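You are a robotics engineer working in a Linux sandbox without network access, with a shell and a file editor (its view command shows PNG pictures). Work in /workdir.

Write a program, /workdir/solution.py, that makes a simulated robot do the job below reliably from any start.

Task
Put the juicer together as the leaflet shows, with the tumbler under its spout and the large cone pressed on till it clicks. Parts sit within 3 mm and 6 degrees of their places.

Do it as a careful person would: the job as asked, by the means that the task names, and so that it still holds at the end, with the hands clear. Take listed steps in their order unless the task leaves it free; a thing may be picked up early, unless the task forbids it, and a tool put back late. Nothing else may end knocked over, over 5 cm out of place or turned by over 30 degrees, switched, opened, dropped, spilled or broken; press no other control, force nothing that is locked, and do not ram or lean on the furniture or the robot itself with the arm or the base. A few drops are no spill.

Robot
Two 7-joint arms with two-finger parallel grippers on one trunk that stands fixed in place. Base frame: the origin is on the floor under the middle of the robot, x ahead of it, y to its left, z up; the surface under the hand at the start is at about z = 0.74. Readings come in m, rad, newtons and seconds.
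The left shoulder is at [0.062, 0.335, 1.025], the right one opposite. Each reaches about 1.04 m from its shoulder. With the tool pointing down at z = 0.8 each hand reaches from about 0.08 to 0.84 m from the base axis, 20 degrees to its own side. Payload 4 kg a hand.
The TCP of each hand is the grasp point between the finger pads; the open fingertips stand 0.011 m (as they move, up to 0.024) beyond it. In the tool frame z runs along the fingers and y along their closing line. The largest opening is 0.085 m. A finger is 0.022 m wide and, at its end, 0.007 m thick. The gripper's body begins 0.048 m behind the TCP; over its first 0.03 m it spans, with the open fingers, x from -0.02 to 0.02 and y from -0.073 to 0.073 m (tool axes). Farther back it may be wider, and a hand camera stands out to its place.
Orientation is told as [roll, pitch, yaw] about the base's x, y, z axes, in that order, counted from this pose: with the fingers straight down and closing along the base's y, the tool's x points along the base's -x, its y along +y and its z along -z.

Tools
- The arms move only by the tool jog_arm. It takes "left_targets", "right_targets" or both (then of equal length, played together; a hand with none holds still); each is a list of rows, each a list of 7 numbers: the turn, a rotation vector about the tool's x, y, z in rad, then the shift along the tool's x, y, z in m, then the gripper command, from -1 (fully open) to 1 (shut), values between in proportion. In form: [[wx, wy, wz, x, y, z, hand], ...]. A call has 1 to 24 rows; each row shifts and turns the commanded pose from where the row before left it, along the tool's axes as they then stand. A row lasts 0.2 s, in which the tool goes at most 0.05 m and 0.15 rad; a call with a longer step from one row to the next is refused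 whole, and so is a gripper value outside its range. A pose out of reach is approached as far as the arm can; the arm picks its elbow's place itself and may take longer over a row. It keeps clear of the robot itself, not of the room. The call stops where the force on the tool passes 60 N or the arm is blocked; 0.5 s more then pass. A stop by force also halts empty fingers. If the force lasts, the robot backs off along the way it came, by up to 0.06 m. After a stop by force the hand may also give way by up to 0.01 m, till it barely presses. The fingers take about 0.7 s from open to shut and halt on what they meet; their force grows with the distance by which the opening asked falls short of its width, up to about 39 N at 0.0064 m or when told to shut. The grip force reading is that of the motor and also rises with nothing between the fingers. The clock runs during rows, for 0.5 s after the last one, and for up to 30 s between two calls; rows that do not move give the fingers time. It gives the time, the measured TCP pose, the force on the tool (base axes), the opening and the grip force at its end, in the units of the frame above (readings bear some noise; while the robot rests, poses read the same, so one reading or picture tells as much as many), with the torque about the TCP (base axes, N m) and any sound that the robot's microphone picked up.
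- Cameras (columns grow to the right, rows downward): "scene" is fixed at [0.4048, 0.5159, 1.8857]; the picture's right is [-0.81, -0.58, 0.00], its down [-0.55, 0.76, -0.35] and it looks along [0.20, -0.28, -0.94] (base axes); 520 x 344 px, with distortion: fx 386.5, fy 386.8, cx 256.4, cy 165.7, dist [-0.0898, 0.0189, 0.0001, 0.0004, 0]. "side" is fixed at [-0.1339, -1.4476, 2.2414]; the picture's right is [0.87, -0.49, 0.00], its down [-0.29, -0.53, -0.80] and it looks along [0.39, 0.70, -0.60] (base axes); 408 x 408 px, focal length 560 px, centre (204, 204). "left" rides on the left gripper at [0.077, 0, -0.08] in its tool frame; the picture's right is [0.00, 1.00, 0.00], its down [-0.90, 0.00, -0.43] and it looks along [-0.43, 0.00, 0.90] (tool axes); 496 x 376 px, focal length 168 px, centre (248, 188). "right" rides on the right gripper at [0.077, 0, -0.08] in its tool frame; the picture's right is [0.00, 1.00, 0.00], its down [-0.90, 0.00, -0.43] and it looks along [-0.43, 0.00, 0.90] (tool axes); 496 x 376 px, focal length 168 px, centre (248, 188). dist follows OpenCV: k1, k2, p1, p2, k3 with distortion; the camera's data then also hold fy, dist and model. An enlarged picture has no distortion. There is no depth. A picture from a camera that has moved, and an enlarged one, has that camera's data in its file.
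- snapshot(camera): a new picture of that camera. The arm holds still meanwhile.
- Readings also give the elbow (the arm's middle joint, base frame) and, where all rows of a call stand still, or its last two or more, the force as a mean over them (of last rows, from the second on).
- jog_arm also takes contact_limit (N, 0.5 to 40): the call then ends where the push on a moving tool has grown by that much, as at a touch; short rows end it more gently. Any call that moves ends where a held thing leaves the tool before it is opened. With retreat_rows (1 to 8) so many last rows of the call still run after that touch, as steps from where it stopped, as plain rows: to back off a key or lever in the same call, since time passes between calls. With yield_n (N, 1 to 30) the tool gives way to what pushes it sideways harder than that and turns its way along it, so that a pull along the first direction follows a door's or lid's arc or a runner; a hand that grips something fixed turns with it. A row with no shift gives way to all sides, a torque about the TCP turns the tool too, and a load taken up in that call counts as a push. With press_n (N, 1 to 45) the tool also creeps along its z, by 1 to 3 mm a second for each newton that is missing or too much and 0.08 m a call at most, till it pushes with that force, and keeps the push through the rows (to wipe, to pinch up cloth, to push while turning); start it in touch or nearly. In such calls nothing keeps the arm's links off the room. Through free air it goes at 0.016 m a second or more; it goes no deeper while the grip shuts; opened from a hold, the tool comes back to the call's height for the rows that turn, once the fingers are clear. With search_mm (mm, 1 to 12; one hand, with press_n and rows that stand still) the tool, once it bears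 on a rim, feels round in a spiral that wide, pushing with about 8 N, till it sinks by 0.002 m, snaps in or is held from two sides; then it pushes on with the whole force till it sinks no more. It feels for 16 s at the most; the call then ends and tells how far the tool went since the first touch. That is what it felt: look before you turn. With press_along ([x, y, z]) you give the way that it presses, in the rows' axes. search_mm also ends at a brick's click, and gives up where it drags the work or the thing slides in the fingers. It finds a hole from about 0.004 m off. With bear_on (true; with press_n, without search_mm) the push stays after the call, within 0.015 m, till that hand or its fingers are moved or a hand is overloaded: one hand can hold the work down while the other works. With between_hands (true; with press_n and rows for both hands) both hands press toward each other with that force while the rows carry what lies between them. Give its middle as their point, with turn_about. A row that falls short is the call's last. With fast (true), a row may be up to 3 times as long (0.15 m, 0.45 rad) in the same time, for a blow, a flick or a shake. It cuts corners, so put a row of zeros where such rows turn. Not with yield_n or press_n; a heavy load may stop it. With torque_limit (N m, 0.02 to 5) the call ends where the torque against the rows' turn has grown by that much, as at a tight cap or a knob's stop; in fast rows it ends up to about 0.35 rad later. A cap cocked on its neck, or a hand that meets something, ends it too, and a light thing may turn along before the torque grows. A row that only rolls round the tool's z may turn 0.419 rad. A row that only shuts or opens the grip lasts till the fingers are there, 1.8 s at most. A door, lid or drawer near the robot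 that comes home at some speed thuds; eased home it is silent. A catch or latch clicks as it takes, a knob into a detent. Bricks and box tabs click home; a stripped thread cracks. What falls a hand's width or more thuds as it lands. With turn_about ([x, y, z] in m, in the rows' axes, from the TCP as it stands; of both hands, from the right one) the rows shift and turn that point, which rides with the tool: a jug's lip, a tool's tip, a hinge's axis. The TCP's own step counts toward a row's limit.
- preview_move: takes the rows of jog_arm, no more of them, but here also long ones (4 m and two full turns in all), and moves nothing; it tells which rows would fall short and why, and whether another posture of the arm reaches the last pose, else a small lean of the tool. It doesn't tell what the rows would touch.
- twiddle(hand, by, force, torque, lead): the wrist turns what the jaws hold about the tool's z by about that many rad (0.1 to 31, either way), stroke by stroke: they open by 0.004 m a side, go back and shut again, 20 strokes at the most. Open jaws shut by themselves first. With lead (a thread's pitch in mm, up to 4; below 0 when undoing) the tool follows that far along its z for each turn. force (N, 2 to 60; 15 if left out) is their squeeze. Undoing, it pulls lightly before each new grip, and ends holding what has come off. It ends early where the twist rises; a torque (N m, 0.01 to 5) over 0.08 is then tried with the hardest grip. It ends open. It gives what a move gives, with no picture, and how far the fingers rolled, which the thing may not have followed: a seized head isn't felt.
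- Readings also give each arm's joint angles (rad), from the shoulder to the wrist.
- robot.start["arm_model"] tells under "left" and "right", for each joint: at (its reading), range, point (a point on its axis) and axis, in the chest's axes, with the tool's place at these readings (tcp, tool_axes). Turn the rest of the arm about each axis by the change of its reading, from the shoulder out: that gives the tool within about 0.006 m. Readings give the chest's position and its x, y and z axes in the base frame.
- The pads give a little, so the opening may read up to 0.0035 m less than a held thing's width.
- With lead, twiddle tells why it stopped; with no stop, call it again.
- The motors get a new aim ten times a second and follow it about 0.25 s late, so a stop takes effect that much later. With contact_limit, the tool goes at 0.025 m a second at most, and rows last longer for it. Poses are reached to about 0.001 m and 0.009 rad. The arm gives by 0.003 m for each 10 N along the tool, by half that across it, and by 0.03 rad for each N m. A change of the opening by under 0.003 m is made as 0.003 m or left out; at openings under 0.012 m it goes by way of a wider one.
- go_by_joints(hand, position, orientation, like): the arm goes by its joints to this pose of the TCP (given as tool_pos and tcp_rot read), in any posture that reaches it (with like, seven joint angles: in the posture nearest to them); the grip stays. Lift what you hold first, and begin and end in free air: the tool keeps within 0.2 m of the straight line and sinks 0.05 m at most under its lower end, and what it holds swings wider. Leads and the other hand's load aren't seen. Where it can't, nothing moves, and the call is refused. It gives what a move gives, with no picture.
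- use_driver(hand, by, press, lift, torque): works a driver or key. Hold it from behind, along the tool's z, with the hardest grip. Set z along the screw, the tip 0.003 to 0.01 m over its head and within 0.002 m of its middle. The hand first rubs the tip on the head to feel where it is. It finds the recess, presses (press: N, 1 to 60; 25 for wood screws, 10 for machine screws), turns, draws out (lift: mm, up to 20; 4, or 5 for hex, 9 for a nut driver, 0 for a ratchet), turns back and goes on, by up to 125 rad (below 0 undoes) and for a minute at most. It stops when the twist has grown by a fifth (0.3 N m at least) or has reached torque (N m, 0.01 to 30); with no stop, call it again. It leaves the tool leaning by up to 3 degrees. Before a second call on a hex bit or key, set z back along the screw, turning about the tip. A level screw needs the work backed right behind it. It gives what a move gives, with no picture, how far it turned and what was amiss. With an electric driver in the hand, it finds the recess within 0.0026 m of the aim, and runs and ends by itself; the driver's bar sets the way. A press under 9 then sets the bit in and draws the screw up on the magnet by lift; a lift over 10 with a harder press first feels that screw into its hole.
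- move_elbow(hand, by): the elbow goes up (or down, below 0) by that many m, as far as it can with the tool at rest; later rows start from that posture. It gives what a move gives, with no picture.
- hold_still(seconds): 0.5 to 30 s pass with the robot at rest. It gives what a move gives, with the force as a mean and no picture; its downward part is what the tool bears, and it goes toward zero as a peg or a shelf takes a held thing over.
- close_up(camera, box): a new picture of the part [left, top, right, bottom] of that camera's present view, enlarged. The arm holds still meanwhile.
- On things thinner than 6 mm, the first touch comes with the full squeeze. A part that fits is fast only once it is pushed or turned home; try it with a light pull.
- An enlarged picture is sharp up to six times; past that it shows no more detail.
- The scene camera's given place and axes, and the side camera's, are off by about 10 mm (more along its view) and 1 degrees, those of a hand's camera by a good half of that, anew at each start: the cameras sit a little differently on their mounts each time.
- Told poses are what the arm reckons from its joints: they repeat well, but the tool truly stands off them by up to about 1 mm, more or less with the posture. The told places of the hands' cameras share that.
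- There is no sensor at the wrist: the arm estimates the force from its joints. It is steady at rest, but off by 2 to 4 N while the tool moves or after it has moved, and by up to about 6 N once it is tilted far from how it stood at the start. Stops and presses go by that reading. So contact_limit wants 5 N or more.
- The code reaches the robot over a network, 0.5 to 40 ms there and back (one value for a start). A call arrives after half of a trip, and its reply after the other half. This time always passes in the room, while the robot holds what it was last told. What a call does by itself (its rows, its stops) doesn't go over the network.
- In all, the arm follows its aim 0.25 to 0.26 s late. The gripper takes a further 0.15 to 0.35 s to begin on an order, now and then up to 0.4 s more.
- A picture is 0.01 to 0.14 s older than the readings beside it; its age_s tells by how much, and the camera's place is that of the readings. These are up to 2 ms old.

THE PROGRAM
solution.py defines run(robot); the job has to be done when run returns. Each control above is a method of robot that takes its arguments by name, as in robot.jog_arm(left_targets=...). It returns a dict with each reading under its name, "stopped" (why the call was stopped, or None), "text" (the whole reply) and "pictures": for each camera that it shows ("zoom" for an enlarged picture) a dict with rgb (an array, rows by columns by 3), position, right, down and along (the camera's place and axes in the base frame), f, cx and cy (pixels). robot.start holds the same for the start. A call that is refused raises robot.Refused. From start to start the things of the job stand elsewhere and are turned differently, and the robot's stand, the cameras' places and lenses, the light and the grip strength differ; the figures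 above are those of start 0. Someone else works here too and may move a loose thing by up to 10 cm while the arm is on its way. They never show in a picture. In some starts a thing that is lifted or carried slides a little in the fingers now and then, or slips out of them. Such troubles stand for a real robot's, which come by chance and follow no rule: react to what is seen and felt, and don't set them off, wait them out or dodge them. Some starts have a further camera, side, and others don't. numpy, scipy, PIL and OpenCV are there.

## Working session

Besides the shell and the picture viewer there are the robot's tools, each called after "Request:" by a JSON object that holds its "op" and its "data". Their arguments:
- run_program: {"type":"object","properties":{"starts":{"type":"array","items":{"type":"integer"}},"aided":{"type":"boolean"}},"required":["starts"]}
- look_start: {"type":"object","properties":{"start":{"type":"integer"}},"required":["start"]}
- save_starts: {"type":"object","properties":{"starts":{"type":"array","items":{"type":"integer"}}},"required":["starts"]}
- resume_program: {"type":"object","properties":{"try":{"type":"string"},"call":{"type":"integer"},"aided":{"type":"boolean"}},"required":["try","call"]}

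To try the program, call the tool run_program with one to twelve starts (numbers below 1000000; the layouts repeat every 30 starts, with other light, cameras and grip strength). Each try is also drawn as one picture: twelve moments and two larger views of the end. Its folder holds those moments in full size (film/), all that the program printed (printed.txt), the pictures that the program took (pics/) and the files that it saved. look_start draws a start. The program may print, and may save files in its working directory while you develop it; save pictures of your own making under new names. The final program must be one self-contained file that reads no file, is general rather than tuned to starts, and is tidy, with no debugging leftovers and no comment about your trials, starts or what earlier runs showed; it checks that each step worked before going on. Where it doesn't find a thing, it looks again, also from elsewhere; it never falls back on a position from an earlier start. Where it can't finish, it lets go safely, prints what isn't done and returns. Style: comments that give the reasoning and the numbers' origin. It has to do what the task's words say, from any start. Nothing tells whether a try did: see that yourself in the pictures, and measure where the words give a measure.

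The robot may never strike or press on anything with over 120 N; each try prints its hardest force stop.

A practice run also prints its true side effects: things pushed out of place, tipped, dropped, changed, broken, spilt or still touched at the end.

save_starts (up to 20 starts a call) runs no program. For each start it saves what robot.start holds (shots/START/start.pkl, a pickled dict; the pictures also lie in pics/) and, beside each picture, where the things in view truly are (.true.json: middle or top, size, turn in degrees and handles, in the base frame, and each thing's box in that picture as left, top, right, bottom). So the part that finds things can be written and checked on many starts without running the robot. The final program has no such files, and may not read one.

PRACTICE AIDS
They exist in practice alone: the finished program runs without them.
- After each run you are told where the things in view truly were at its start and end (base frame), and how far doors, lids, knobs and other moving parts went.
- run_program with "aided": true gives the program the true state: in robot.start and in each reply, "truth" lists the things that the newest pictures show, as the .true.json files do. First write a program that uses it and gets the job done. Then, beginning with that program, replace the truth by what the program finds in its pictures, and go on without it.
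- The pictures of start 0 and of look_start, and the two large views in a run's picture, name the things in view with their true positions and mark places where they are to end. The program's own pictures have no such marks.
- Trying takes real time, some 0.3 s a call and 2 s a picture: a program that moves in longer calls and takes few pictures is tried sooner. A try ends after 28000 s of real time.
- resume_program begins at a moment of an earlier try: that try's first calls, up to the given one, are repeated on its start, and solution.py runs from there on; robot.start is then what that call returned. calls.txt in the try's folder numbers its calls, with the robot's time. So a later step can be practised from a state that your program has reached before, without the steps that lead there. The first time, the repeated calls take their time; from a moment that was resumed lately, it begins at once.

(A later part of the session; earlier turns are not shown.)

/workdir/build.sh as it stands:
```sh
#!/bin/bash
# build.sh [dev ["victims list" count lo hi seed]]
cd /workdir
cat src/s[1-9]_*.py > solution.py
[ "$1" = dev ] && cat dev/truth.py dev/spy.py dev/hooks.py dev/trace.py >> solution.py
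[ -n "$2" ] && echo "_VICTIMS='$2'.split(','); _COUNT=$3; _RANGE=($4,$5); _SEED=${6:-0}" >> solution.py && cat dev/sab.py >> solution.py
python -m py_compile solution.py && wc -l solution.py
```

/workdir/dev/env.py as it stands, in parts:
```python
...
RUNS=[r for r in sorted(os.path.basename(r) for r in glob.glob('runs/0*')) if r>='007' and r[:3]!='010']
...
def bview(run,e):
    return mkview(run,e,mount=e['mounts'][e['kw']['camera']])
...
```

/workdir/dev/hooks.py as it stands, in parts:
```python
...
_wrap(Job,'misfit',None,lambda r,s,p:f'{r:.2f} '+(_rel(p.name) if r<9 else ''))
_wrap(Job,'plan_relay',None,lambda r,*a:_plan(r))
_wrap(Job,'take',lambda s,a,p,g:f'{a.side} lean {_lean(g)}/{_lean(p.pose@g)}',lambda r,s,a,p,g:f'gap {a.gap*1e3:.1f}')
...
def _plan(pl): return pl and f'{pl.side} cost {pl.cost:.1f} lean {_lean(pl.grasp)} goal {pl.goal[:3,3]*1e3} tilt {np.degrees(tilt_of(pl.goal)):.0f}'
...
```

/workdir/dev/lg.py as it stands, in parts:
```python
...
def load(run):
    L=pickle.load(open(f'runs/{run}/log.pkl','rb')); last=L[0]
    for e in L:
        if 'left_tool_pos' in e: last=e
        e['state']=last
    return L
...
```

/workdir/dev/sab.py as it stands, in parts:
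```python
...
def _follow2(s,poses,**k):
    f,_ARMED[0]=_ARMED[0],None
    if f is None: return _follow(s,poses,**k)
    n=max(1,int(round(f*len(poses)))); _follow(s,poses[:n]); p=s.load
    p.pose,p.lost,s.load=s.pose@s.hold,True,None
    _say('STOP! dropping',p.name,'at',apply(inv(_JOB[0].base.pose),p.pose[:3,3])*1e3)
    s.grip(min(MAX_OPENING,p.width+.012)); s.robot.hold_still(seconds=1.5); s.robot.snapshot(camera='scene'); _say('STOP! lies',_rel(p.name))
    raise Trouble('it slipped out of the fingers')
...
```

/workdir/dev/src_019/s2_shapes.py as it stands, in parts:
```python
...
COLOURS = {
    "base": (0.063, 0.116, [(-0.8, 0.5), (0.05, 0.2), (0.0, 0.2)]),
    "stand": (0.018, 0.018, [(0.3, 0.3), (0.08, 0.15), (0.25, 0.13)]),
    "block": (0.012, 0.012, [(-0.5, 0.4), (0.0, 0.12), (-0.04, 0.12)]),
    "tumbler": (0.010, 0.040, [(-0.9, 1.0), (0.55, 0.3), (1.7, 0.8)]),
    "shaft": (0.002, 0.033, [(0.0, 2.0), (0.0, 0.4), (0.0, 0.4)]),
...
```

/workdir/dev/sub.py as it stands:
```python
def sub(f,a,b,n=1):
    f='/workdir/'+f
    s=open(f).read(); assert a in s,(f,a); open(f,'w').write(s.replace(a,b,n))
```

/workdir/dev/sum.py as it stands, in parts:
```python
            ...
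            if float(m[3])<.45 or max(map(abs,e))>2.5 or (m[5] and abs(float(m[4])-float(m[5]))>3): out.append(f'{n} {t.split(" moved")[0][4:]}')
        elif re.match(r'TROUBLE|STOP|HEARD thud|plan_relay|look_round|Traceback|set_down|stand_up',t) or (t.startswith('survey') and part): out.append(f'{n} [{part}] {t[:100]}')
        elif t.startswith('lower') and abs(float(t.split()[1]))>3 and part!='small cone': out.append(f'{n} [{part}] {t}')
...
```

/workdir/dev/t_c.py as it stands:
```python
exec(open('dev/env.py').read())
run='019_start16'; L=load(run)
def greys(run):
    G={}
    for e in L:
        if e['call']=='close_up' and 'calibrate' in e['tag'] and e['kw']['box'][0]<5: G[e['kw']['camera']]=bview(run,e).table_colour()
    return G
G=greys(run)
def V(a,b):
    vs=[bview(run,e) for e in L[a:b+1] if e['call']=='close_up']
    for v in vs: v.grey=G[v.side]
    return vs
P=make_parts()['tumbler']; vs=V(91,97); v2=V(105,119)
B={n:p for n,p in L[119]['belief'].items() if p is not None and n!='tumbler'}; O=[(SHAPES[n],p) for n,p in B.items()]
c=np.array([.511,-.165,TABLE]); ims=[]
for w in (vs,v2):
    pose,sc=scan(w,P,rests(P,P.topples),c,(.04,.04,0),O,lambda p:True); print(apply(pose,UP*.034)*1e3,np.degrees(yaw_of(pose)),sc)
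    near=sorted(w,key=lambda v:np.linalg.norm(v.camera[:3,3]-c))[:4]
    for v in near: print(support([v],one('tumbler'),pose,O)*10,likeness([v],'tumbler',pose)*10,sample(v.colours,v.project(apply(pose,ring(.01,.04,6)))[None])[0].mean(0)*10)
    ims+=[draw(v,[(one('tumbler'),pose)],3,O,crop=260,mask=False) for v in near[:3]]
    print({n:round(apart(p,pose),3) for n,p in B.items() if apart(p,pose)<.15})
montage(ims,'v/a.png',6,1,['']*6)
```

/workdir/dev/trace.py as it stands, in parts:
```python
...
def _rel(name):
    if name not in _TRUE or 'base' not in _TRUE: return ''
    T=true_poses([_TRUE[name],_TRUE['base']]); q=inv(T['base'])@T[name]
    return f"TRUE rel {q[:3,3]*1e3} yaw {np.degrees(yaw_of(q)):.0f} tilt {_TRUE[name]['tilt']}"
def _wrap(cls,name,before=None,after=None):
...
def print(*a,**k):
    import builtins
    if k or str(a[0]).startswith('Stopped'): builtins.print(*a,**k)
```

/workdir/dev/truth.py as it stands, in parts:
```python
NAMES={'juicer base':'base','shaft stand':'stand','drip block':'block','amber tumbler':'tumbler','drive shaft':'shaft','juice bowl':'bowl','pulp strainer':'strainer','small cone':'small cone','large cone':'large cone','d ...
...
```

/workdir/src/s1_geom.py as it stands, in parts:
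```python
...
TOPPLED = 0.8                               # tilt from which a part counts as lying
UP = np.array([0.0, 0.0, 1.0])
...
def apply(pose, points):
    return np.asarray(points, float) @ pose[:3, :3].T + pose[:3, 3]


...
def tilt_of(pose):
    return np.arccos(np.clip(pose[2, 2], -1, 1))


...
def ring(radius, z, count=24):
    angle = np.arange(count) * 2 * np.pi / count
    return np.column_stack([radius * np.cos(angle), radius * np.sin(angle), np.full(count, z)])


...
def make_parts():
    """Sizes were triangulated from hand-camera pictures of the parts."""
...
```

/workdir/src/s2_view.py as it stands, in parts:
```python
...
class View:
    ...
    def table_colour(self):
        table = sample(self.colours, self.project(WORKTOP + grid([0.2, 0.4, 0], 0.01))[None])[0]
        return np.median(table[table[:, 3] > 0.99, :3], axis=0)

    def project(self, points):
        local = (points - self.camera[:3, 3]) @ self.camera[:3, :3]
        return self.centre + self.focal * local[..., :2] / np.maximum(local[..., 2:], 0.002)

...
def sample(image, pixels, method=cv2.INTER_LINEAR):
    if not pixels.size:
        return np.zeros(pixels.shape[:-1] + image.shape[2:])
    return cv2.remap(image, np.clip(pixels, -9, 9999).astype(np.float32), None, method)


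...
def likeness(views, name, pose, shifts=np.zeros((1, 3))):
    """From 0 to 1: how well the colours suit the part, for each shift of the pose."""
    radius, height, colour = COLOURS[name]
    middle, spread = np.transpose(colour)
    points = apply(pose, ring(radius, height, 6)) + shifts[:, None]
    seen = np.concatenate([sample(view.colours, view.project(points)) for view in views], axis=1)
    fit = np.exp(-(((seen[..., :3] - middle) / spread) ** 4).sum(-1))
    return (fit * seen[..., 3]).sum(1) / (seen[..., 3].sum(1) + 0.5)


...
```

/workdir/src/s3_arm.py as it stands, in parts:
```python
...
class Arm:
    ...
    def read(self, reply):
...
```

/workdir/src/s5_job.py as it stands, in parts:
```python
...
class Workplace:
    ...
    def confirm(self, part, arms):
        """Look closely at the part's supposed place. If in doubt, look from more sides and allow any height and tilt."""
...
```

View /workdir/v/a.png

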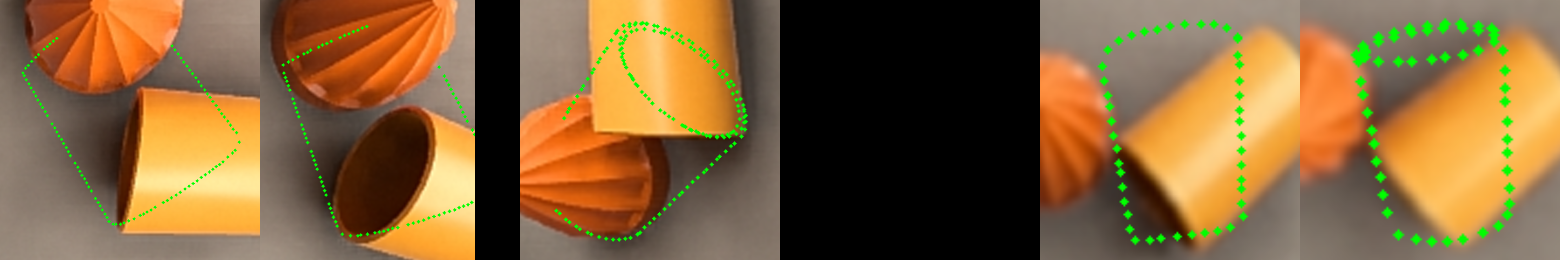

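```bash
cd /workdir && python - <<'EOF'
exec(open('dev/sub.py').read())
sub('src/s2_shapes.py','[(-0.9, 1.0), (0.55, 0.3), (1.7, 0.8)]','[(-0.45, 1.5), (0.48, 0.36), (1.45, 1.1)]')
EOF
python dev/t_c.py | grep -v "{"; cat > dev/t_col.py <<'EOF'
exec(open('dev/env.py').read())
from collections import defaultdict
D=defaultdict(list); PP=make_parts()
for run in [r for r in RUNS if r[:3] in sys.argv[1:]]:
    L=load(run); G={e['kw']['camera']:bview(run,e).table_colour() for e in L if e['call']=='close_up' and 'calibrate' in e['tag'] and e['kw']['box'][0]<5}
    for e in L:
        if e['call']!='close_up' or not re.search('confirm|glance',e['tag']): continue
        T={NAMES.get(t['name']):t for t in e.get('truth') or []}
        for n,p in e['belief'].items():
            if p is not None and n in T and tilt_of(p)>.8 and np.linalg.norm(apply(p,UP*PP[n].height/2)-T[n]['centre'])<.008 and len([d for d in D[n] if d[0]==run])<8:
                v=bview(run,e); v.grey=G[v.side]; c=sample(v.colours,v.project(apply(p,ring(*COLOURS[n][:2],6)))[None])[0].mean(0)
                if c[3]>.9: D[n].append((run,*c[:3],likeness([v],n,p)[0]))
np.set_printoptions(precision=2)
for n,d in D.items():
    if d: print(n,len(d),len({x[0] for x in d}),*np.percentile([x[1:] for x in d],[0,50,100],axis=0).T)
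EOF
python dev/t_col.py 016 018 019
```

```text
[ 511.7 -164.9  765.0] 130.44059087133175 0.4916859085702284
[8.7] [2.0] [ 3.9  0.8  5.3 10.0]
[8.8] [1.1] [ 4.6  0.4  3.8 10.0]
[8.5] [5.5] [ 1.9  2.3  7.6 10.0]
[8.7] [2.4] [ 3.8  1.2  4.6 10.0]
[ 510.5 -165.0  765.0] 130.6859918094542 0.5841130950694284
[0.0] [0.0] [0.0 0.0 0.0 0.0]
[7.0] [3.1] [ 4.0  1.8  5.1 10.0]
[7.4] [5.1] [ 3.2  2.2  6.9 10.0]
[7.3] [6.8] [ 2.2  2.6  9.0 10.0]
shaft 25 4 [-0.57 -0.29  0.45] [-0.08  0.18  0.37] [-0.07  0.18  0.29] [0.34 0.82 0.92]
tumbler 8 3 [-1.48 -0.08  0.08] [0.10 0.35 0.59] [0.58 1.08 1.35] [0.26 0.73 0.89]
block 8 1 [-0.48 -0.32 -0.30] [-0.02 -0.01 -0.00] [-0.05 -0.04 -0.03] [0.84 0.87 0.92]
```

```bash
cd /workdir && python - <<'EOF'
exec(open('dev/sub.py').read())
sub('src/s2_shapes.py','(0.010, 0.040, [(-0.45, 1.5), (0.48, 0.36), (1.45, 1.1)]','(0.014, 0.040, [(-0.6, 1.2), (0.5, 0.32), (1.5, 0.95)]')
sub('src/s2_view.py','''    middle, spread = np.transpose(colour)
''','''    middle, spread = np.transpose(colour)
    spread *= 1 + 0.3 * (tilt_of(pose) > TOPPLED)       # a fallen part catches the light in other ways
''')
sub('dev/hooks.py',"_wrap(Job,'plan_relay',None,lambda r,*a:_plan(r))","[_wrap(Job,_n,None,lambda r,*a:_plan(r)) for _n in ('plan_relay','plan_room','plan_nudge')]; _wrap(Job,'shove',lambda s,a,p,pl:p.name,lambda r,s,a,p,pl:f'{(p.pose-pl.goal)[:3,3]*1e3}')")
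sub('dev/sum.py',"plan_relay|","plan_|shove|")
EOF
python dev/t_c.py | grep -v "{"; cp -r src dev/src_021; ./build.sh dev "block,tumbler,shaft,bowl,strainer,small cone,large cone,cover" 3 0.3 1.0 5
```

```text
[ 511.7 -164.9  765.0] 130.4682991909706 0.6097466489397779
[8.7] [3.5] [ 3.9  0.8  5.3 10.0]
[8.8] [2.8] [ 4.6  0.4  3.8 10.0]
[8.5] [6.3] [ 1.9  2.3  7.6 10.0]
[8.7] [4.0] [ 3.8  1.2  4.6 10.0]
[ 510.5 -165.0  765.0] 130.56373516020608 0.633959320269532
[0.0] [0.0] [0.0 0.0 0.0 0.0]
[7.0] [4.9] [ 4.0  1.8  5.1 10.0]
[7.4] [5.9] [ 3.2  2.2  6.9 10.0]
[7.3] [6.9] [ 2.2  2.6  9.0 10.0]
1694 solution.py
```

Request:
{"op": "run_program", "data": {"starts": [30,32,33,34,35,37,38,39,40,42,46,49], "aided": true}}

```text
start 30: the program ran to its end; ended at 813 s after 475 calls; force stops 0; side effects: none; picture: runs/021_start30/film.png
truly, at the start (base frame, m): juicer base middle [0.512, 0.249, 0.8], turned -129.0 degrees; drip block middle [0.554, 0.513, 0.748], turned 106.0 degrees; amber tumbler middle [0.511, 0.038, 0.774], turned 72.0 degrees; drive shaft middle [0.703, -0.175, 0.777], turned -106.0 degrees; juice bowl middle [0.77, 0.333, 0.764], turned -113.0 degrees; pulp strainer middle [0.922, -0.063, 0.76], turned 162.0 degrees; small cone middle [0.734, 0.053, 0.764], turned -164.0 degrees; dust cover middle [0.761, 0.569, 0.78], turned 136.0 degrees; large cone middle [0.623, 0.054, 0.771], turned 48.0 degrees
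truly, at the end (base frame, m): juicer base middle [0.512, 0.249, 0.8], turned -129.0 degrees; drip block middle [0.454, 0.294, 0.762], turned -129.0 degrees; amber tumbler middle [0.454, 0.295, 0.804], turned -157.0 degrees; drive shaft middle [0.54, 0.226, 0.878], turned -69.0 degrees; juice bowl middle [0.528, 0.236, 0.869], turned -128.0 degrees; pulp strainer middle [0.541, 0.227, 0.89], turned -154.0 degrees; small cone middle [0.54, 0.226, 0.9], turned -129.0 degrees; dust cover middle [0.539, 0.227, 0.936], turned 98.0 degrees; large cone middle [0.54, 0.226, 0.907], turned 66.0 degrees

start 32: the program ran to its end; ended at 2198 s after 942 calls; force stops 0; side effects: none; picture: runs/021_start32/film.png
truly, at the start (base frame, m): juicer base middle [0.671, 0.075, 0.8], turned -95.0 degrees; drip block middle [0.49, -0.015, 0.748], turned 29.0 degrees; amber tumbler middle [0.574, -0.263, 0.774], turned -75.0 degrees; drive shaft middle [0.468, -0.165, 0.777], turned -101.0 degrees; juice bowl middle [0.735, 0.264, 0.764], turned -118.0 degrees; pulp strainer middle [0.717, -0.096, 0.76], turned -93.0 degrees; small cone middle [0.412, 0.292, 0.764], turned -115.0 degrees; dust cover middle [0.747, 0.469, 0.78], turned -35.0 degrees; large cone middle [0.7, -0.254, 0.771], turned 33.0 degrees; shaft stand middle [0.468, -0.165, 0.749], turned -101.0 degrees
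truly, at the end (base frame, m): juicer base middle [0.671, 0.075, 0.8], turned -95.0 degrees; drip block middle [0.597, 0.081, 0.762], turned 85.0 degrees; amber tumbler middle [0.596, 0.082, 0.804], turned -49.0 degrees; drive shaft middle [0.707, 0.072, 0.878], turned -34.0 degrees; juice bowl middle [0.69, 0.073, 0.869], turned -94.0 degrees; pulp strainer middle [0.706, 0.071, 0.89], turned -85.0 degrees; small cone middle [0.707, 0.072, 0.9], turned 26.0 degrees; dust cover middle [0.706, 0.308, 0.78], turned 68.0 degrees; large cone middle [0.707, 0.072, 0.907], turned 101.0 degrees
Stopped: the cover could not be put in its place. Not in place: cover

start 33: the program ran to its end; ended at 842 s after 526 calls; force stops 0; side effects: none; picture: runs/021_start33/film.png
truly, at the start (base frame, m): juicer base middle [0.637, 0.071, 0.8], turned -84.0 degrees; drip block middle [0.412, 0.211, 0.748], turned -5.0 degrees; amber tumbler middle [0.522, 0.183, 0.774], turned -80.0 degrees; drive shaft middle [0.491, -0.056, 0.777], turned -85.0 degrees; juice bowl middle [0.686, 0.284, 0.764], turned -109.0 degrees; pulp strainer middle [0.802, -0.114, 0.76], turned -113.0 degrees; small cone middle [0.408, 0.315, 0.764], turned 86.0 degrees; dust cover middle [0.683, 0.463, 0.78], turned -92.0 degrees; large cone middle [0.645, -0.248, 0.771], turned 86.0 degrees; shaft stand middle [0.491, -0.056, 0.749], turned -85.0 degrees
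truly, at the end (base frame, m): juicer base middle [0.637, 0.071, 0.8], turned -84.0 degrees; drip block middle [0.564, 0.063, 0.762], turned -83.0 degrees; amber tumbler middle [0.563, 0.062, 0.804], turned -88.0 degrees; drive shaft middle [0.673, 0.075, 0.878], turned -83.0 degrees; juice bowl middle [0.658, 0.073, 0.869], turned -85.0 degrees; pulp strainer middle [0.673, 0.076, 0.89], turned -74.0 degrees; small cone middle [0.673, 0.075, 0.9], turned 37.0 degrees; dust cover middle [0.672, 0.075, 0.936], turned -131.0 degrees; large cone middle [0.673, 0.075, 0.907], turned 68.0 degrees

start 34: the program ran to its end; ended at 874 s after 475 calls; force stops 0; side effects: none; picture: runs/021_start34/film.png
truly, at the start (base frame, m): juicer base middle [0.622, -0.004, 0.8], turned -93.0 degrees; drip block middle [0.429, 0.0, 0.748], turned -79.0 degrees; amber tumbler middle [0.602, -0.164, 0.774], turned -102.0 degrees; drive shaft middle [0.612, -0.325, 0.777], turned -94.0 degrees; juice bowl middle [0.692, 0.183, 0.764], turned -120.0 degrees; pulp strainer middle [0.744, -0.191, 0.76], turned -12.0 degrees; small cone middle [0.434, 0.227, 0.764], turned -104.0 degrees; dust cover middle [0.687, 0.392, 0.78], turned 24.0 degrees; large cone middle [0.44, -0.209, 0.771], turned -162.0 degrees; shaft stand middle [0.612, -0.325, 0.749], turned -94.0 degrees
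truly, at the end (base frame, m): juicer base middle [0.622, -0.004, 0.8], turned -93.0 degrees; drip block middle [0.548, 0.001, 0.762], turned 87.0 degrees; amber tumbler middle [0.549, 0.001, 0.804], turned -91.0 degrees; drive shaft middle [0.658, -0.006, 0.878], turned -95.0 degrees; juice bowl middle [0.642, -0.006, 0.869], turned -95.0 degrees; pulp strainer middle [0.658, -0.007, 0.89], turned 23.0 degrees; small cone middle [0.658, -0.006, 0.9], turned -155.0 degrees; dust cover middle [0.659, -0.007, 0.936], turned -25.0 degrees; large cone middle [0.658, -0.006, 0.907], turned -139.0 degrees; shaft stand middle [0.612, -0.325, 0.749], turned -94.0 degrees

start 35: the program ran to its end; ended at 841 s after 507 calls; force stops 0; side effects: none; picture: runs/021_start35/film.png
truly, at the start (base frame, m): juicer base middle [0.681, 0.086, 0.8], turned -76.0 degrees; drip block middle [0.463, 0.199, 0.748], turned -14.0 degrees; amber tumbler middle [0.411, 0.023, 0.774], turned 50.0 degrees; drive shaft middle [0.506, -0.15, 0.777], turned -66.0 degrees; juice bowl middle [0.603, 0.287, 0.764], turned -95.0 degrees; pulp strainer middle [0.724, -0.13, 0.76], turned -100.0 degrees; small cone middle [0.429, 0.333, 0.764], turned -4.0 degrees; dust cover middle [0.563, 0.459, 0.78], turned -74.0 degrees; large cone middle [0.538, -0.331, 0.771], turned 22.0 degrees; shaft stand middle [0.506, -0.15, 0.749], turned -66.0 degrees
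truly, at the end (base frame, m): juicer base middle [0.681, 0.086, 0.8], turned -76.0 degrees; drip block middle [0.609, 0.068, 0.762], turned -77.0 degrees; amber tumbler middle [0.61, 0.068, 0.804], turned 70.0 degrees; drive shaft middle [0.716, 0.095, 0.878], turned 165.0 degrees; juice bowl middle [0.7, 0.091, 0.869], turned -77.0 degrees; pulp strainer middle [0.715, 0.095, 0.89], turned -67.0 degrees; small cone middle [0.716, 0.095, 0.9], turned 103.0 degrees; dust cover middle [0.715, 0.095, 0.936], turned -150.0 degrees; large cone middle [0.716, 0.095, 0.907], turned 135.0 degrees

start 37: the program ran to its end; ended at 874 s after 504 calls; force stops 0; side effects: none; picture: runs/021_start37/film.png
truly, at the start (base frame, m): juicer base middle [0.635, 0.012, 0.8], turned -89.0 degrees; drip block middle [0.488, -0.141, 0.748], turned 83.0 degrees; amber tumbler middle [0.377, -0.208, 0.774], turned -152.0 degrees; drive shaft middle [0.537, -0.219, 0.777], turned -102.0 degrees; juice bowl middle [0.657, 0.223, 0.764], turned -98.0 degrees; pulp strainer middle [0.863, -0.103, 0.76], turned -83.0 degrees; small cone middle [0.79, 0.035, 0.764], turned -79.0 degrees; dust cover middle [0.616, 0.426, 0.78], turned -128.0 degrees; large cone middle [0.643, -0.292, 0.771], turned -40.0 degrees; shaft stand middle [0.537, -0.219, 0.749], turned -102.0 degrees
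truly, at the end (base frame, m): juicer base middle [0.606, 0.011, 0.8], turned -88.0 degrees; drip block middle [0.531, 0.007, 0.762], turned 92.0 degrees; amber tumbler middle [0.531, 0.009, 0.804], turned -120.0 degrees; drive shaft middle [0.642, 0.012, 0.878], turned -28.0 degrees; juice bowl middle [0.625, 0.012, 0.869], turned -88.0 degrees; pulp strainer middle [0.641, 0.013, 0.89], turned -66.0 degrees; small cone middle [0.642, 0.012, 0.9], turned -28.0 degrees; dust cover middle [0.641, 0.013, 0.936], turned 125.0 degrees; large cone middle [0.642, 0.012, 0.907], turned -28.0 degrees; shaft stand middle [0.537, -0.219, 0.749], turned -102.0 degrees

start 38: the program ran to its end; ended at 1826 s after 553 calls; force stops 0; side effects: none; picture: runs/021_start38/film.png
truly, at the start (base frame, m): juicer base middle [0.683, 0.139, 0.8], turned -88.0 degrees; drip block middle [0.433, 0.408, 0.748], turned 3.0 degrees; amber tumbler middle [0.536, -0.212, 0.774], turned 105.0 degrees; drive shaft middle [0.587, -0.027, 0.777], turned -88.0 degrees; juice bowl middle [0.701, 0.325, 0.764], turned -111.0 degrees; pulp strainer middle [0.786, -0.123, 0.76], turned 57.0 degrees; small cone middle [0.452, 0.164, 0.764], turned -18.0 degrees; dust cover middle [0.686, 0.549, 0.78], turned 173.0 degrees; large cone middle [0.73, -0.334, 0.771], turned 122.0 degrees; shaft stand middle [0.587, -0.027, 0.749], turned -88.0 degrees
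truly, at the end (base frame, m): juicer base middle [0.708, 0.057, 0.8], turned -94.0 degrees; drip block middle [0.634, 0.061, 0.762], turned -94.0 degrees; amber tumbler middle [0.633, 0.062, 0.804], turned 161.0 degrees; drive shaft middle [0.642, -0.027, 0.773], turned -93.0 degrees; juice bowl middle [0.701, 0.325, 0.764], turned -111.0 degrees; pulp strainer middle [0.786, -0.123, 0.76], turned 57.0 degrees; small cone middle [0.452, 0.164, 0.764], turned -18.0 degrees; dust cover middle [0.686, 0.549, 0.78], turned 173.0 degrees; large cone middle [0.73, -0.334, 0.771], turned 122.0 degrees
Stopped: the shaft could not be put in its place. Not in place: shaft, bowl, strainer, small cone, large cone, cover

start 39: the program ran to its end; ended at 2267 s after 726 calls; force stops 0; side effects: none; picture: runs/021_start39/film.png
truly, at the start (base frame, m): juicer base middle [0.609, 0.11, 0.8], turned -92.0 degrees; drip block middle [0.47, 0.245, 0.748], turned -57.0 degrees; amber tumbler middle [0.784, 0.133, 0.774], turned 26.0 degrees; drive shaft middle [0.63, -0.077, 0.777], turned -85.0 degrees; juice bowl middle [0.694, 0.297, 0.764], turned -114.0 degrees; pulp strainer middle [0.773, -0.132, 0.76], turned -82.0 degrees; small cone middle [0.442, 0.388, 0.764], turned 31.0 degrees; dust cover middle [0.631, 0.538, 0.78], turned -178.0 degrees; large cone middle [0.459, -0.145, 0.771], turned -73.0 degrees
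truly, at the end (base frame, m): juicer base middle [0.55, 0.197, 0.8], turned -92.0 degrees; drip block middle [0.475, 0.199, 0.762], turned -92.0 degrees; amber tumbler middle [0.472, 0.197, 0.804], turned 63.0 degrees; drive shaft middle [0.585, 0.196, 0.878], turned -91.0 degrees; juice bowl middle [0.552, 0.303, 0.796], turned -158.0 degrees; pulp strainer middle [0.773, -0.132, 0.76], turned -82.0 degrees; small cone middle [0.442, 0.388, 0.764], turned 31.0 degrees; dust cover middle [0.631, 0.538, 0.78], turned -178.0 degrees; large cone middle [0.459, -0.145, 0.771], turned -73.0 degrees
Stopped: the bowl could not be put in its place. Not in place: bowl, strainer, small cone, large cone, cover

start 40: the program ran to its end; ended at 1467 s after 633 calls; force stops 0; side effects: none; picture: runs/021_start40/film.png
truly, at the start (base frame, m): juicer base middle [0.64, 0.121, 0.8], turned -94.0 degrees; drip block middle [0.395, 0.303, 0.748], turned -81.0 degrees; amber tumbler middle [0.719, -0.303, 0.774], turned -108.0 degrees; drive shaft middle [0.409, 0.006, 0.777], turned -132.0 degrees; juice bowl middle [0.688, 0.324, 0.764], turned -111.0 degrees; pulp strainer middle [0.723, -0.124, 0.76], turned 29.0 degrees; small cone middle [0.427, 0.393, 0.764], turned 131.0 degrees; dust cover middle [0.687, 0.56, 0.78], turned -93.0 degrees; large cone middle [0.407, -0.18, 0.771], turned 158.0 degrees; shaft stand middle [0.409, 0.006, 0.749], turned -132.0 degrees
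truly, at the end (base frame, m): juicer base middle [0.64, 0.121, 0.8], turned -94.0 degrees; drip block middle [0.566, 0.127, 0.762], turned -94.0 degrees; amber tumbler middle [0.565, 0.127, 0.804], turned -73.0 degrees; drive shaft middle [0.676, 0.119, 0.878], turned 146.0 degrees; juice bowl middle [0.66, 0.12, 0.869], turned -93.0 degrees; pulp strainer middle [0.675, 0.119, 0.89], turned 39.0 degrees; small cone middle [0.676, 0.119, 0.9], turned -155.0 degrees; dust cover middle [0.677, 0.119, 0.936], turned -126.0 degrees; large cone middle [0.676, 0.119, 0.907], turned -168.0 degrees

start 42: the program ran to its end; ended at 795 s after 447 calls; force stops 0; side effects: none; picture: runs/021_start42/film.png
truly, at the start (base frame, m): juicer base middle [0.469, 0.124, 0.8], turned -109.0 degrees; drip block middle [0.622, 0.391, 0.748], turned 121.0 degrees; amber tumbler middle [0.571, -0.111, 0.774], turned -89.0 degrees; drive shaft middle [0.563, -0.305, 0.777], turned -84.0 degrees; juice bowl middle [0.726, 0.172, 0.764], turned -118.0 degrees; pulp strainer middle [0.721, -0.292, 0.76], turned 145.0 degrees; small cone middle [0.533, 0.365, 0.764], turned -89.0 degrees; dust cover middle [0.766, 0.399, 0.78], turned -81.0 degrees; large cone middle [0.408, -0.348, 0.771], turned -154.0 degrees; shaft stand middle [0.563, -0.305, 0.749], turned -84.0 degrees
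truly, at the end (base frame, m): juicer base middle [0.469, 0.124, 0.8], turned -109.0 degrees; drip block middle [0.399, 0.149, 0.762], turned 71.0 degrees; amber tumbler middle [0.398, 0.149, 0.804], turned -65.0 degrees; drive shaft middle [0.503, 0.113, 0.878], turned -49.0 degrees; juice bowl middle [0.487, 0.117, 0.869], turned -109.0 degrees; pulp strainer middle [0.502, 0.113, 0.89], turned -173.0 degrees; small cone middle [0.503, 0.112, 0.9], turned -109.0 degrees; dust cover middle [0.502, 0.113, 0.936], turned -115.0 degrees; large cone middle [0.503, 0.112, 0.907], turned -34.0 degrees; shaft stand middle [0.563, -0.305, 0.749], turned -84.0 degrees

start 46: the program ran to its end; ended at 1516 s after 720 calls; force stops 0; side effects: none; picture: runs/021_start46/film.png
truly, at the start (base frame, m): juicer base middle [0.616, 0.01, 0.8], turned -88.0 degrees; drip block middle [0.413, 0.311, 0.748], turned -166.0 degrees; amber tumbler middle [0.478, 0.164, 0.774], turned 94.0 degrees; drive shaft middle [0.396, -0.174, 0.777], turned -113.0 degrees; juice bowl middle [0.682, 0.189, 0.764], turned -113.0 degrees; pulp strainer middle [0.737, -0.183, 0.76], turned 103.0 degrees; small cone middle [0.459, -0.024, 0.764], turned 179.0 degrees; dust cover middle [0.686, 0.424, 0.78], turned -158.0 degrees; large cone middle [0.583, -0.171, 0.771], turned 159.0 degrees; shaft stand middle [0.396, -0.174, 0.749], turned -113.0 degrees
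truly, at the end (base frame, m): juicer base middle [0.646, 0.009, 0.8], turned -88.0 degrees; drip block middle [0.571, 0.006, 0.762], turned 93.0 degrees; amber tumbler middle [0.572, 0.004, 0.804], turned 77.0 degrees; drive shaft middle [0.682, 0.01, 0.878], turned 92.0 degrees; juice bowl middle [0.665, 0.01, 0.869], turned -90.0 degrees; pulp strainer middle [0.681, 0.011, 0.89], turned 135.0 degrees; small cone middle [0.682, 0.01, 0.9], turned 154.0 degrees; dust cover middle [0.68, 0.01, 0.936], turned -171.0 degrees; large cone middle [0.682, 0.01, 0.907], turned -176.0 degrees

start 49: the program ran to its end; ended at 1733 s after 504 calls; force stops 0; side effects: none; picture: runs/021_start49/film.png
truly, at the start (base frame, m): juicer base middle [0.707, 0.053, 0.8], turned -90.0 degrees; drip block middle [0.486, 0.171, 0.748], turned 32.0 degrees; amber tumbler middle [0.467, 0.069, 0.774], turned -31.0 degrees; drive shaft middle [0.515, -0.135, 0.777], turned -47.0 degrees; juice bowl middle [0.739, 0.24, 0.764], turned -112.0 degrees; pulp strainer middle [0.765, -0.193, 0.76], turned -66.0 degrees; small cone middle [0.595, 0.251, 0.764], turned -86.0 degrees; dust cover middle [0.468, 0.406, 0.78], turned -69.0 degrees; large cone middle [0.563, -0.291, 0.771], turned 71.0 degrees; shaft stand middle [0.515, -0.135, 0.749], turned -47.0 degrees
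truly, at the end (base frame, m): juicer base middle [0.707, 0.053, 0.8], turned -90.0 degrees; drip block middle [0.633, 0.053, 0.762], turned -91.0 degrees; amber tumbler middle [0.635, 0.054, 0.804], turned -31.0 degrees; drive shaft middle [0.682, -0.001, 0.787], turned -33.0 degrees; juice bowl middle [0.739, 0.24, 0.764], turned -112.0 degrees; pulp strainer middle [0.765, -0.193, 0.76], turned -66.0 degrees; small cone middle [0.595, 0.251, 0.764], turned -86.0 degrees; dust cover middle [0.468, 0.406, 0.78], turned -69.0 degrees; large cone middle [0.563, -0.291, 0.771], turned 71.0 degrees
Stopped: the shaft could not be put in its place. Not in place: shaft, bowl, strainer, small cone, large cone, cover
```

```bash
cd /workdir; for s in 32 38 39 49; do echo "## $s"; python dev/sum.py 021_start$s 200 | grep -v "HEARD\|look_round\|survey" | awk '/dropping/{n++} {a[NR]=$0; if($0~/dropping/) last=NR} END{for(i=last;i<=last+22&&i<=NR;i++) print a[i]}' | cut -c1-130; done; grep -h "lies\|dropping" runs/021*/trace.txt | awk '{$1="";$2="";$3=""; printf "%s", $0; if ($0~/lies/) print ""}' | sed 's/TRUE rel//; s/dropping//; s/  */ /g'
```

```text
## 32
   488 [cover] STOP! dropping cover at [ 11.2 -119.2 187.2]
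   491 [cover] STOP! lies TRUE rel [ 21.4 -235.2 -1.0] yaw 163 tilt 180
   491 [cover] TROUBLE in seat it slipped out of the fingers
   508 pick_out cover False 0.11 z0 tilt 0.3/180 err [ -1.5 -115.2 187.2]
   515 pick_out cover False 0.08 z0.024 tilt 0.3/180 err [ -1.5 -115.2 187.2]
   515 pick_out cover True 0.28 z0.008 tilt 37.0/180 err [ -6.0 -216.9 19.7]
   530 pick_out cover False 0.11 z0 tilt 37.0/180 err [ -6.0 -216.9 19.7]
   544 pick_out cover False 0.09 z0 tilt 37.0/180 err [ -6.0 -216.9 19.7]
   544 [cover] TROUBLE in examine the cover is not to be found
   558 pick_out cover False 0.13 z0 tilt 0.3/180 err [ -1.5 -115.2 187.2]
   565 pick_out cover False 0.08 z0.024 tilt 0.3/180 err [ -1.5 -115.2 187.2]
   565 pick_out cover True 0.31 z0.008 tilt 25.3/180 err [ -2.8 -220.2 23.1]
   580 pick_out cover False 0.11 z0 tilt 25.3/180 err [ -2.8 -220.2 23.1]
   594 pick_out cover False 0.09 z0 tilt 25.3/180 err [ -2.8 -220.2 23.1]
   594 [cover] TROUBLE in examine the cover is not to be found
   607 pick_out cover False 0.13 z0 tilt 0.3/180 err [ -1.5 -115.2 187.2]
   614 pick_out cover False 0.09 z0.024 tilt 0.3/180 err [ -1.5 -115.2 187.2]
   614 pick_out cover True 0.30 z0.008 tilt 33.5/180 err [ -4.3 -218.2 23.8]
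   629 pick_out cover False 0.11 z0 tilt 33.5/180 err [ -4.3 -218.2 23.8]
   643 pick_out cover False 0.11 z0 tilt 33.5/180 err [ -4.3 -218.2 23.8]
   643 [cover] TROUBLE in examine the cover is not to be found
   656 pick_out cover False 0.13 z0 tilt 0.3/180 err [ -1.5 -115.2 187.2]
   663 pick_out cover False 0.07 z0.024 tilt 0.3/180 err [ -1.5 -115.2 187.2]
## 38
   165 [shaft] STOP! dropping shaft at [95.9 88.4 40.4]
   168 [shaft] STOP! lies TRUE rel [96.0 87.4 0.0] yaw 1 tilt 2
   168 [shaft] TROUBLE in seat it slipped out of the fingers
   181 pick_out shaft True 0.38 z0 tilt 90.0/0 err [194.9 -43.3 -27.0] yaw 13.3
   181 pick_out shaft True 0.51 z0.008 tilt 82.6/0 err [ 97.3 11.8 -29.6] yaw 22.3
   196 pick_out shaft True 0.50 z0 tilt 90.0/0 err [296.0 697.9 -27.0] yaw -13.0
   211 pick_out shaft True 0.59 z0 tilt 0.0/0 err [333.2 700.6 0.0] yaw -28.2
   211 [shaft] TROUBLE in examine the shaft is not to be found
   221 pick_out shaft True 0.39 z0 tilt 90.0/0 err [194.1 -44.0 -27.0] yaw 12.2
   221 pick_out shaft True 0.51 z0.008 tilt 79.6/0 err [ 95.1 12.2 -29.5] yaw 21.1
   237 pick_out shaft True 0.51 z0 tilt 90.0/0 err [292.8 697.7 -27.0] yaw -13.4
   251 pick_out shaft True 0.58 z0 tilt 0.0/0 err [337.4 700.5 0.0] yaw -28.0
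   251 [shaft] TROUBLE in examine the shaft is not to be found
   261 pick_out shaft True 0.45 z0 tilt 90.0/0 err [192.4 -44.9 -27.0] yaw 12.4
   261 pick_out shaft True 0.51 z0.008 tilt 80.1/0 err [ 95.3 9.4 -18.7] yaw -7.1
   276 pick_out shaft True 0.48 z0 tilt 90.0/0 err [273.8 693.1 -27.0] yaw -12.8
   279 confirm1 shaft 0.25 tilt 90.0/0 err [262.0 690.2 -27.0] yaw -23.1
   282 confirm2 shaft 0.18 tilt 90.0/0 err [261.5 689.6 -27.0] yaw -21.6
   295 pick_out shaft True 0.59 z0 tilt 0.0/0 err [333.4 705.6 0.0] yaw 29.0
   295 [shaft] TROUBLE in examine the shaft is not to be found
   305 pick_out shaft True 0.47 z0 tilt 90.0/0 err [192.9 -44.9 -27.0] yaw 13.4
   305 pick_out shaft True 0.49 z0.008 tilt 96.5/0 err [ 94.1 9.5 -21.8] yaw 4.7
   320 pick_out shaft True 0.51 z0 tilt 90.0/0 err [238.2 304.0 -27.0] yaw 3.8
## 39
   302 [bowl] STOP! dropping bowl at [-72.5 -65.5 171.0]
   305 [bowl] STOP! lies TRUE rel [ 31.2 -91.4 -48.0] yaw -66 tilt 74
   305 [bowl] TROUBLE in seat it slipped out of the fingers
   317 pick_out bowl False 0.08 z0 tilt 0.5/74 err [ 90.4 -41.8 139.1] yaw 58.6
   324 pick_out bowl False 0.14 z0.024 tilt 0.5/74 err [ 90.4 -41.8 139.1] yaw 58.6
   324 pick_out bowl True 0.22 z0.008 tilt 31.8/74 err [ 20.4 -113.3 -1.5] yaw 171.4
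   338 pick_out bowl False 0.17 z0 tilt 31.8/74 err [ 20.4 -113.3 -1.5] yaw 171.4
   352 pick_out bowl False 0.19 z0 tilt 31.8/74 err [ 20.4 -113.3 -1.5] yaw 171.4
   352 [bowl] TROUBLE in examine the bowl is not to be found
   362 pick_out bowl False 0.08 z0 tilt 0.5/74 err [ 90.4 -41.8 139.1] yaw 58.6
   369 pick_out bowl False 0.14 z0.024 tilt 0.5/74 err [ 90.4 -41.8 139.1] yaw 58.6
   369 pick_out bowl False 0.19 z0.008 tilt 0.5/74 err [ 90.4 -41.8 139.1] yaw 58.6
   383 pick_out bowl False 0.16 z0 tilt 0.5/74 err [ 90.4 -41.8 139.1] yaw 58.6
   397 pick_out bowl False 0.19 z0 tilt 0.5/74 err [ 90.4 -41.8 139.1] yaw 58.6
   397 [bowl] TROUBLE in examine the bowl is not to be found
   407 pick_out bowl False 0.09 z0 tilt 0.5/74 err [ 90.4 -41.8 139.1] yaw 58.6
   414 pick_out bowl False 0.14 z0.024 tilt 0.5/74 err [ 90.4 -41.8 139.1] yaw 58.6
   414 pick_out bowl True 0.21 z0.008 tilt 30.4/74 err [ 20.8 -100.1 7.7] yaw 110.0
   429 pick_out bowl False 0.18 z0 tilt 30.4/74 err [ 20.8 -100.1 7.7] yaw 110.0
   443 pick_out bowl False 0.17 z0 tilt 30.4/74 err [ 20.8 -100.1 7.7] yaw 110.0
   443 [bowl] TROUBLE in examine the bowl is not to be found
   453 pick_out bowl False 0.09 z0 tilt 0.5/74 err [ 90.4 -41.8 139.1] yaw 58.6
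   460 pick_out bowl False 0.14 z0.024 tilt 0.5/74 err [ 90.4 -41.8 139.1] yaw 58.6
## 49
   129 [shaft] STOP! dropping shaft at [ 61.1 55.6 120.5]
   132 [shaft] STOP! lies TRUE rel [61.0 54.0 14.0] yaw 57 tilt 0
   132 [shaft] TROUBLE in seat it slipped out of the fingers
   144 pick_out shaft True 0.51 z0 tilt 90.0/0 err [202.7 65.8 -41.0] yaw 7.5
   152 pick_out shaft True 0.40 z0.024 tilt 87.5/0 err [14.4 92.8 62.5] yaw 7.0
   156 confirm1 shaft 0.23 tilt 87.5/0 err [ 3.9 84.6 62.5] yaw 14.8
   158 confirm2 shaft 0.18 tilt 87.5/0 err [ 2.5 82.1 62.5] yaw 15.3
   160 confirm3 shaft 0.21 tilt 87.5/0 err [ 2.2 82.0 62.5] yaw 15.0
   160 pick_out shaft True 0.45 z0.008 tilt 84.6/0 err [-83.2 41.8 -35.4] yaw -7.8
   162 confirm1 shaft 0.44 tilt 84.6/0 err [-79.4 50.9 -35.4] yaw -8.6
   165 confirm2 shaft 0.48 tilt 89.4/0 err [-81.7 41.1 -39.6] yaw -11.4
   171 confirm3 shaft 0.38 tilt 84.6/0 err [-78.9 53.9 -35.4] yaw -6.7
   187 pick_out shaft True 0.49 z0 tilt 90.0/0 err [199.1 101.0 -41.0] yaw 6.3
   201 pick_out shaft True 0.47 z0 tilt 90.0/0 err [ -7.8 123.8 -41.0] yaw -2.9
   201 [shaft] TROUBLE in examine the shaft is not to be found
   211 pick_out shaft True 0.48 z0 tilt 90.0/0 err [202.4 66.0 -41.0] yaw 5.4
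   219 pick_out shaft True 0.39 z0.024 tilt 89.3/0 err [100.8 100.3 65.1] yaw -24.4
   223 confirm1 shaft 0.20 tilt 89.3/0 err [ 93.9 106.1 65.1] yaw -16.2
   225 confirm2 shaft 0.19 tilt 89.3/0 err [ 96.5 104.4 65.1] yaw -19.0
   227 confirm3 shaft 0.19 tilt 89.3/0 err [ 97.2 104.2 65.1] yaw -17.1
   227 pick_out shaft True 0.36 z0.008 tilt 81.6/0 err [-76.9 45.8 -18.3] yaw -7.5
   230 confirm1 shaft 0.44 tilt 81.6/0 err [-70.6 47.8 -18.3] yaw -5.1
   232 confirm2 shaft 0.50 tilt 90.0/0 err [-82.1 55.0 -32.2] yaw -24.8
 tumbler at [ 62.8 108.9 48.7] lies [ 91.1 159.2 -14.0] yaw -123 tilt 87
 strainer at [ -91.7 -140.0 120.7] lies [ -81.7 -139.1 0.0] yaw -16 tilt 0
 large cone at [-138.1 134.9 29.0] lies [-155.3 128.2 0.0] yaw -177 tilt 0
 shaft at [134.9 157.1 32.5] lies [134.6 158.2 0.0] yaw -4 tilt 0
 small cone at [ 82.4 -167.1 14.7] lies [ 83.0 -170.5 0.0] yaw 55 tilt 0
 cover at [ 11.2 -119.2 187.2] lies [ 21.4 -235.2 -1.0] yaw 163 tilt 180
 strainer at [-74.1 158.6 122.8] lies [-64.4 154.3 0.0] yaw -13 tilt 0
 small cone at [ -3.6 -252.6 8.8] lies [ 0.3 -253.7 0.0] yaw 106 tilt 0
 cover at [ -20.3 -174.0 83.2] lies [ -20.5 -164.0 0.0] yaw -39 tilt 0
 block at [135.9 0.2 27.0] lies [133.2 -0.9 14.0] yaw 178 tilt 11
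 bowl at [ -0.4 -0.4 185.3] lies [ -2.0 2.0 103.0] yaw -4 tilt 5
 strainer at [-63.4 101.1 164.5] lies [-65.8 126.8 -4.0] yaw 90 tilt 8
 tumbler at [214.0 -1.2 8.5] lies [212.6 -2.8 0.0] yaw 144 tilt 0
 shaft at [111.2 77.0 38.9] lies [81.1 93.9 -3.0] yaw -2 tilt 90
 strainer at [ 28.8 120.2 161.8] lies [ 38.1 153.0 0.0] yaw -4 tilt 0
 block at [144.4 66.7 26.8] lies [144.7 74.3 0.0] yaw 169 tilt 15
 large cone at [-68.9 227.3 8.3] lies [-68.0 230.8 0.0] yaw 67 tilt 0
 cover at [ -0.4 -10.1 212.9] lies [ 3.2 -22.9 136.0] yaw -72 tilt 19
 shaft at [95.9 88.4 40.4] lies [96.0 87.4 0.0] yaw 1 tilt 2
 shaft at [ 1.5 144.5 34.0] lies [ -0.1 144.8 0.0] yaw 1 tilt 0
 bowl at [-72.5 -65.5 171.0] lies [ 31.2 -91.4 -48.0] yaw -66 tilt 74
 shaft at [ 38.9 26.3 131.3] lies [ 43.2 25.6 105.0] yaw -4 tilt 0
 bowl at [ -3.6 -9.6 186.6] lies [ 0.1 -16.7 128.0] yaw 1 tilt 29
 large cone at [138.0 166.9 7.5] lies [138.6 167.6 0.0] yaw -85 tilt 0
 block at [ 162.5 -307.1 9.1] lies [ 162.7 -306.5 0.0] yaw -104 tilt 0
 tumbler at [ 42.0 137.7 29.6] lies [ 43.7 146.5 0.0] yaw 36 tilt 0
 bowl at [-162.7 -69.6 69.3] lies [-160.5 -70.8 -1.0] yaw -3 tilt 5
 tumbler at [135.2 -9.1 44.3] lies [134.8 -7.5 30.0] yaw 170 tilt 0
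 strainer at [ -9.3 195.8 30.6] lies [ -9.2 195.7 0.0] yaw -153 tilt 0
 large cone at [ 7.8 5.3 198.8] lies [ -0.0 -0.7 138.0] yaw -90 tilt 0
 shaft at [ 61.1 55.6 120.5] lies [61.0 54.0 14.0] yaw 57 tilt 0
```

```bash
cd /workdir && grep -H "plan_room\|plan_nudge\|shove\|TROUBLE" runs/021*/trace.txt | grep -v "slipped\|not to be found" | sed 's/runs.021_start//; s/.trace.txt//; s/  */ /g' | cut -c1-140; grep -h "fit confirm. shaft" runs/021*/trace.txt runs/019*/trace.txt | python -c "
import sys,re,numpy as np
D={}
for l in sys.stdin:
    m=re.search(r'confirm(\d) shaft ([\d.]+) tilt ([\d.]+)/(\d+) err \[(.*?)\]',l)
    if m:
        ok=max(abs(float(x)) for x in m[5].split())<4; D.setdefault((ok,m[1],int(m[4])>40 and ok),[]).append(float(m[2]))
for k in sorted(D): print(k,len(D[k]),np.percentile(D[k],[0,10,50,90,100]).round(2))
"; tail -qn1 runs/021*/trace.txt
```

```text
32: 940 2192.7 TROUBLE in attend the cover could not be put in its place
37: 35 96.2 plan_room left cost 0.2 lean 10 goal [630.5 12.1 740.0] tilt 0
38: 53 116.2 TROUBLE in seat the juicer is no longer where it was
38: 551 1793.2 TROUBLE in attend the shaft could not be put in its place
39: 208 530.9 plan_nudge None
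39: 208 530.9 plan_room left cost 0.0 lean 0 goal [583.7 208.5 740.0] tilt 0
39: 724 2245.0 TROUBLE in attend the bowl could not be put in its place
46: 298 727.3 plan_nudge None
46: 298 727.3 plan_room left cost 0.1 lean 10 goal [671.8 10.6 740.0] tilt 0
46: 323 780.9 plan_nudge None
46: 323 780.9 plan_room left cost 0.3 lean 15 goal [680.1 9.7 740.0] tilt 0
46: 351 837.6 plan_nudge None
46: 351 837.6 plan_room right cost 0.3 lean 15 goal [691.0 7.5 740.0] tilt 0
49: 384 1258.9 plan_nudge None
49: 384 1258.9 plan_room None
49: 393 1287.1 plan_nudge None
49: 393 1287.1 plan_room None
49: 411 1352.1 plan_nudge None
49: 411 1352.1 plan_room None
49: 415 1363.6 plan_nudge None
49: 415 1363.6 plan_room None
49: 502 1720.6 plan_nudge None
49: 502 1720.6 plan_room None
49: 502 1720.6 TROUBLE in attend the shaft could not be put in its place
(False, '1', False) 53 [0.01 0.14 0.34 0.44 0.46]
(False, '2', False) 32 [0.04 0.13 0.29 0.5  0.51]
(False, '3', False) 22 [0.03 0.12 0.23 0.51 0.54]
(True, '1', False) 38 [0.53 0.61 0.72 0.76 0.78]
(True, '1', True) 26 [0.49 0.57 0.66 0.79 0.82]
(True, '2', False) 18 [0.58 0.61 0.67 0.71 0.8 ]
(True, '2', True) 22 [0.58 0.64 0.74 0.82 0.83]
(True, '3', False) 17 [0.6  0.63 0.68 0.71 0.74]
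(True, '3', True) 9 [0.62 0.65 0.68 0.76 0.79]
 475  813.2  END OK 1.6 real 2208 cpu 143
 942 2198.0  END ['cover'] 236.1 real 5833 cpu 812
 526  842.0  END OK 1.3 real 2300 cpu 131
 475  874.1  END OK 1.5 real 2559 cpu 230
 507  840.5  END OK 1.0 real 2282 cpu 148
 504  874.2  END OK 1.8 real 2367 cpu 161
 553 1826.1  END ['shaft', 'bowl', 'strainer', 'small cone', 'large cone', 'cover'] 497.9 real 5976 cpu 1878
 726 2266.8  END ['tumbler', 'bowl', 'strainer', 'small cone', 'large cone', 'cover'] 377.4 real 6309 cpu 1503
 633 1467.3  END ['shaft'] 1.4 real 4349 cpu 807
 447  794.5  END OK 1.4 real 2147 cpu 156
 720 1516.0  END OK 2.4 real 4157 cpu 514
 504 1733.4  END ['shaft', 'bowl', 'strainer', 'small cone', 'large cone', 'cover'] 447.5 real 5194 cpu 1331
```

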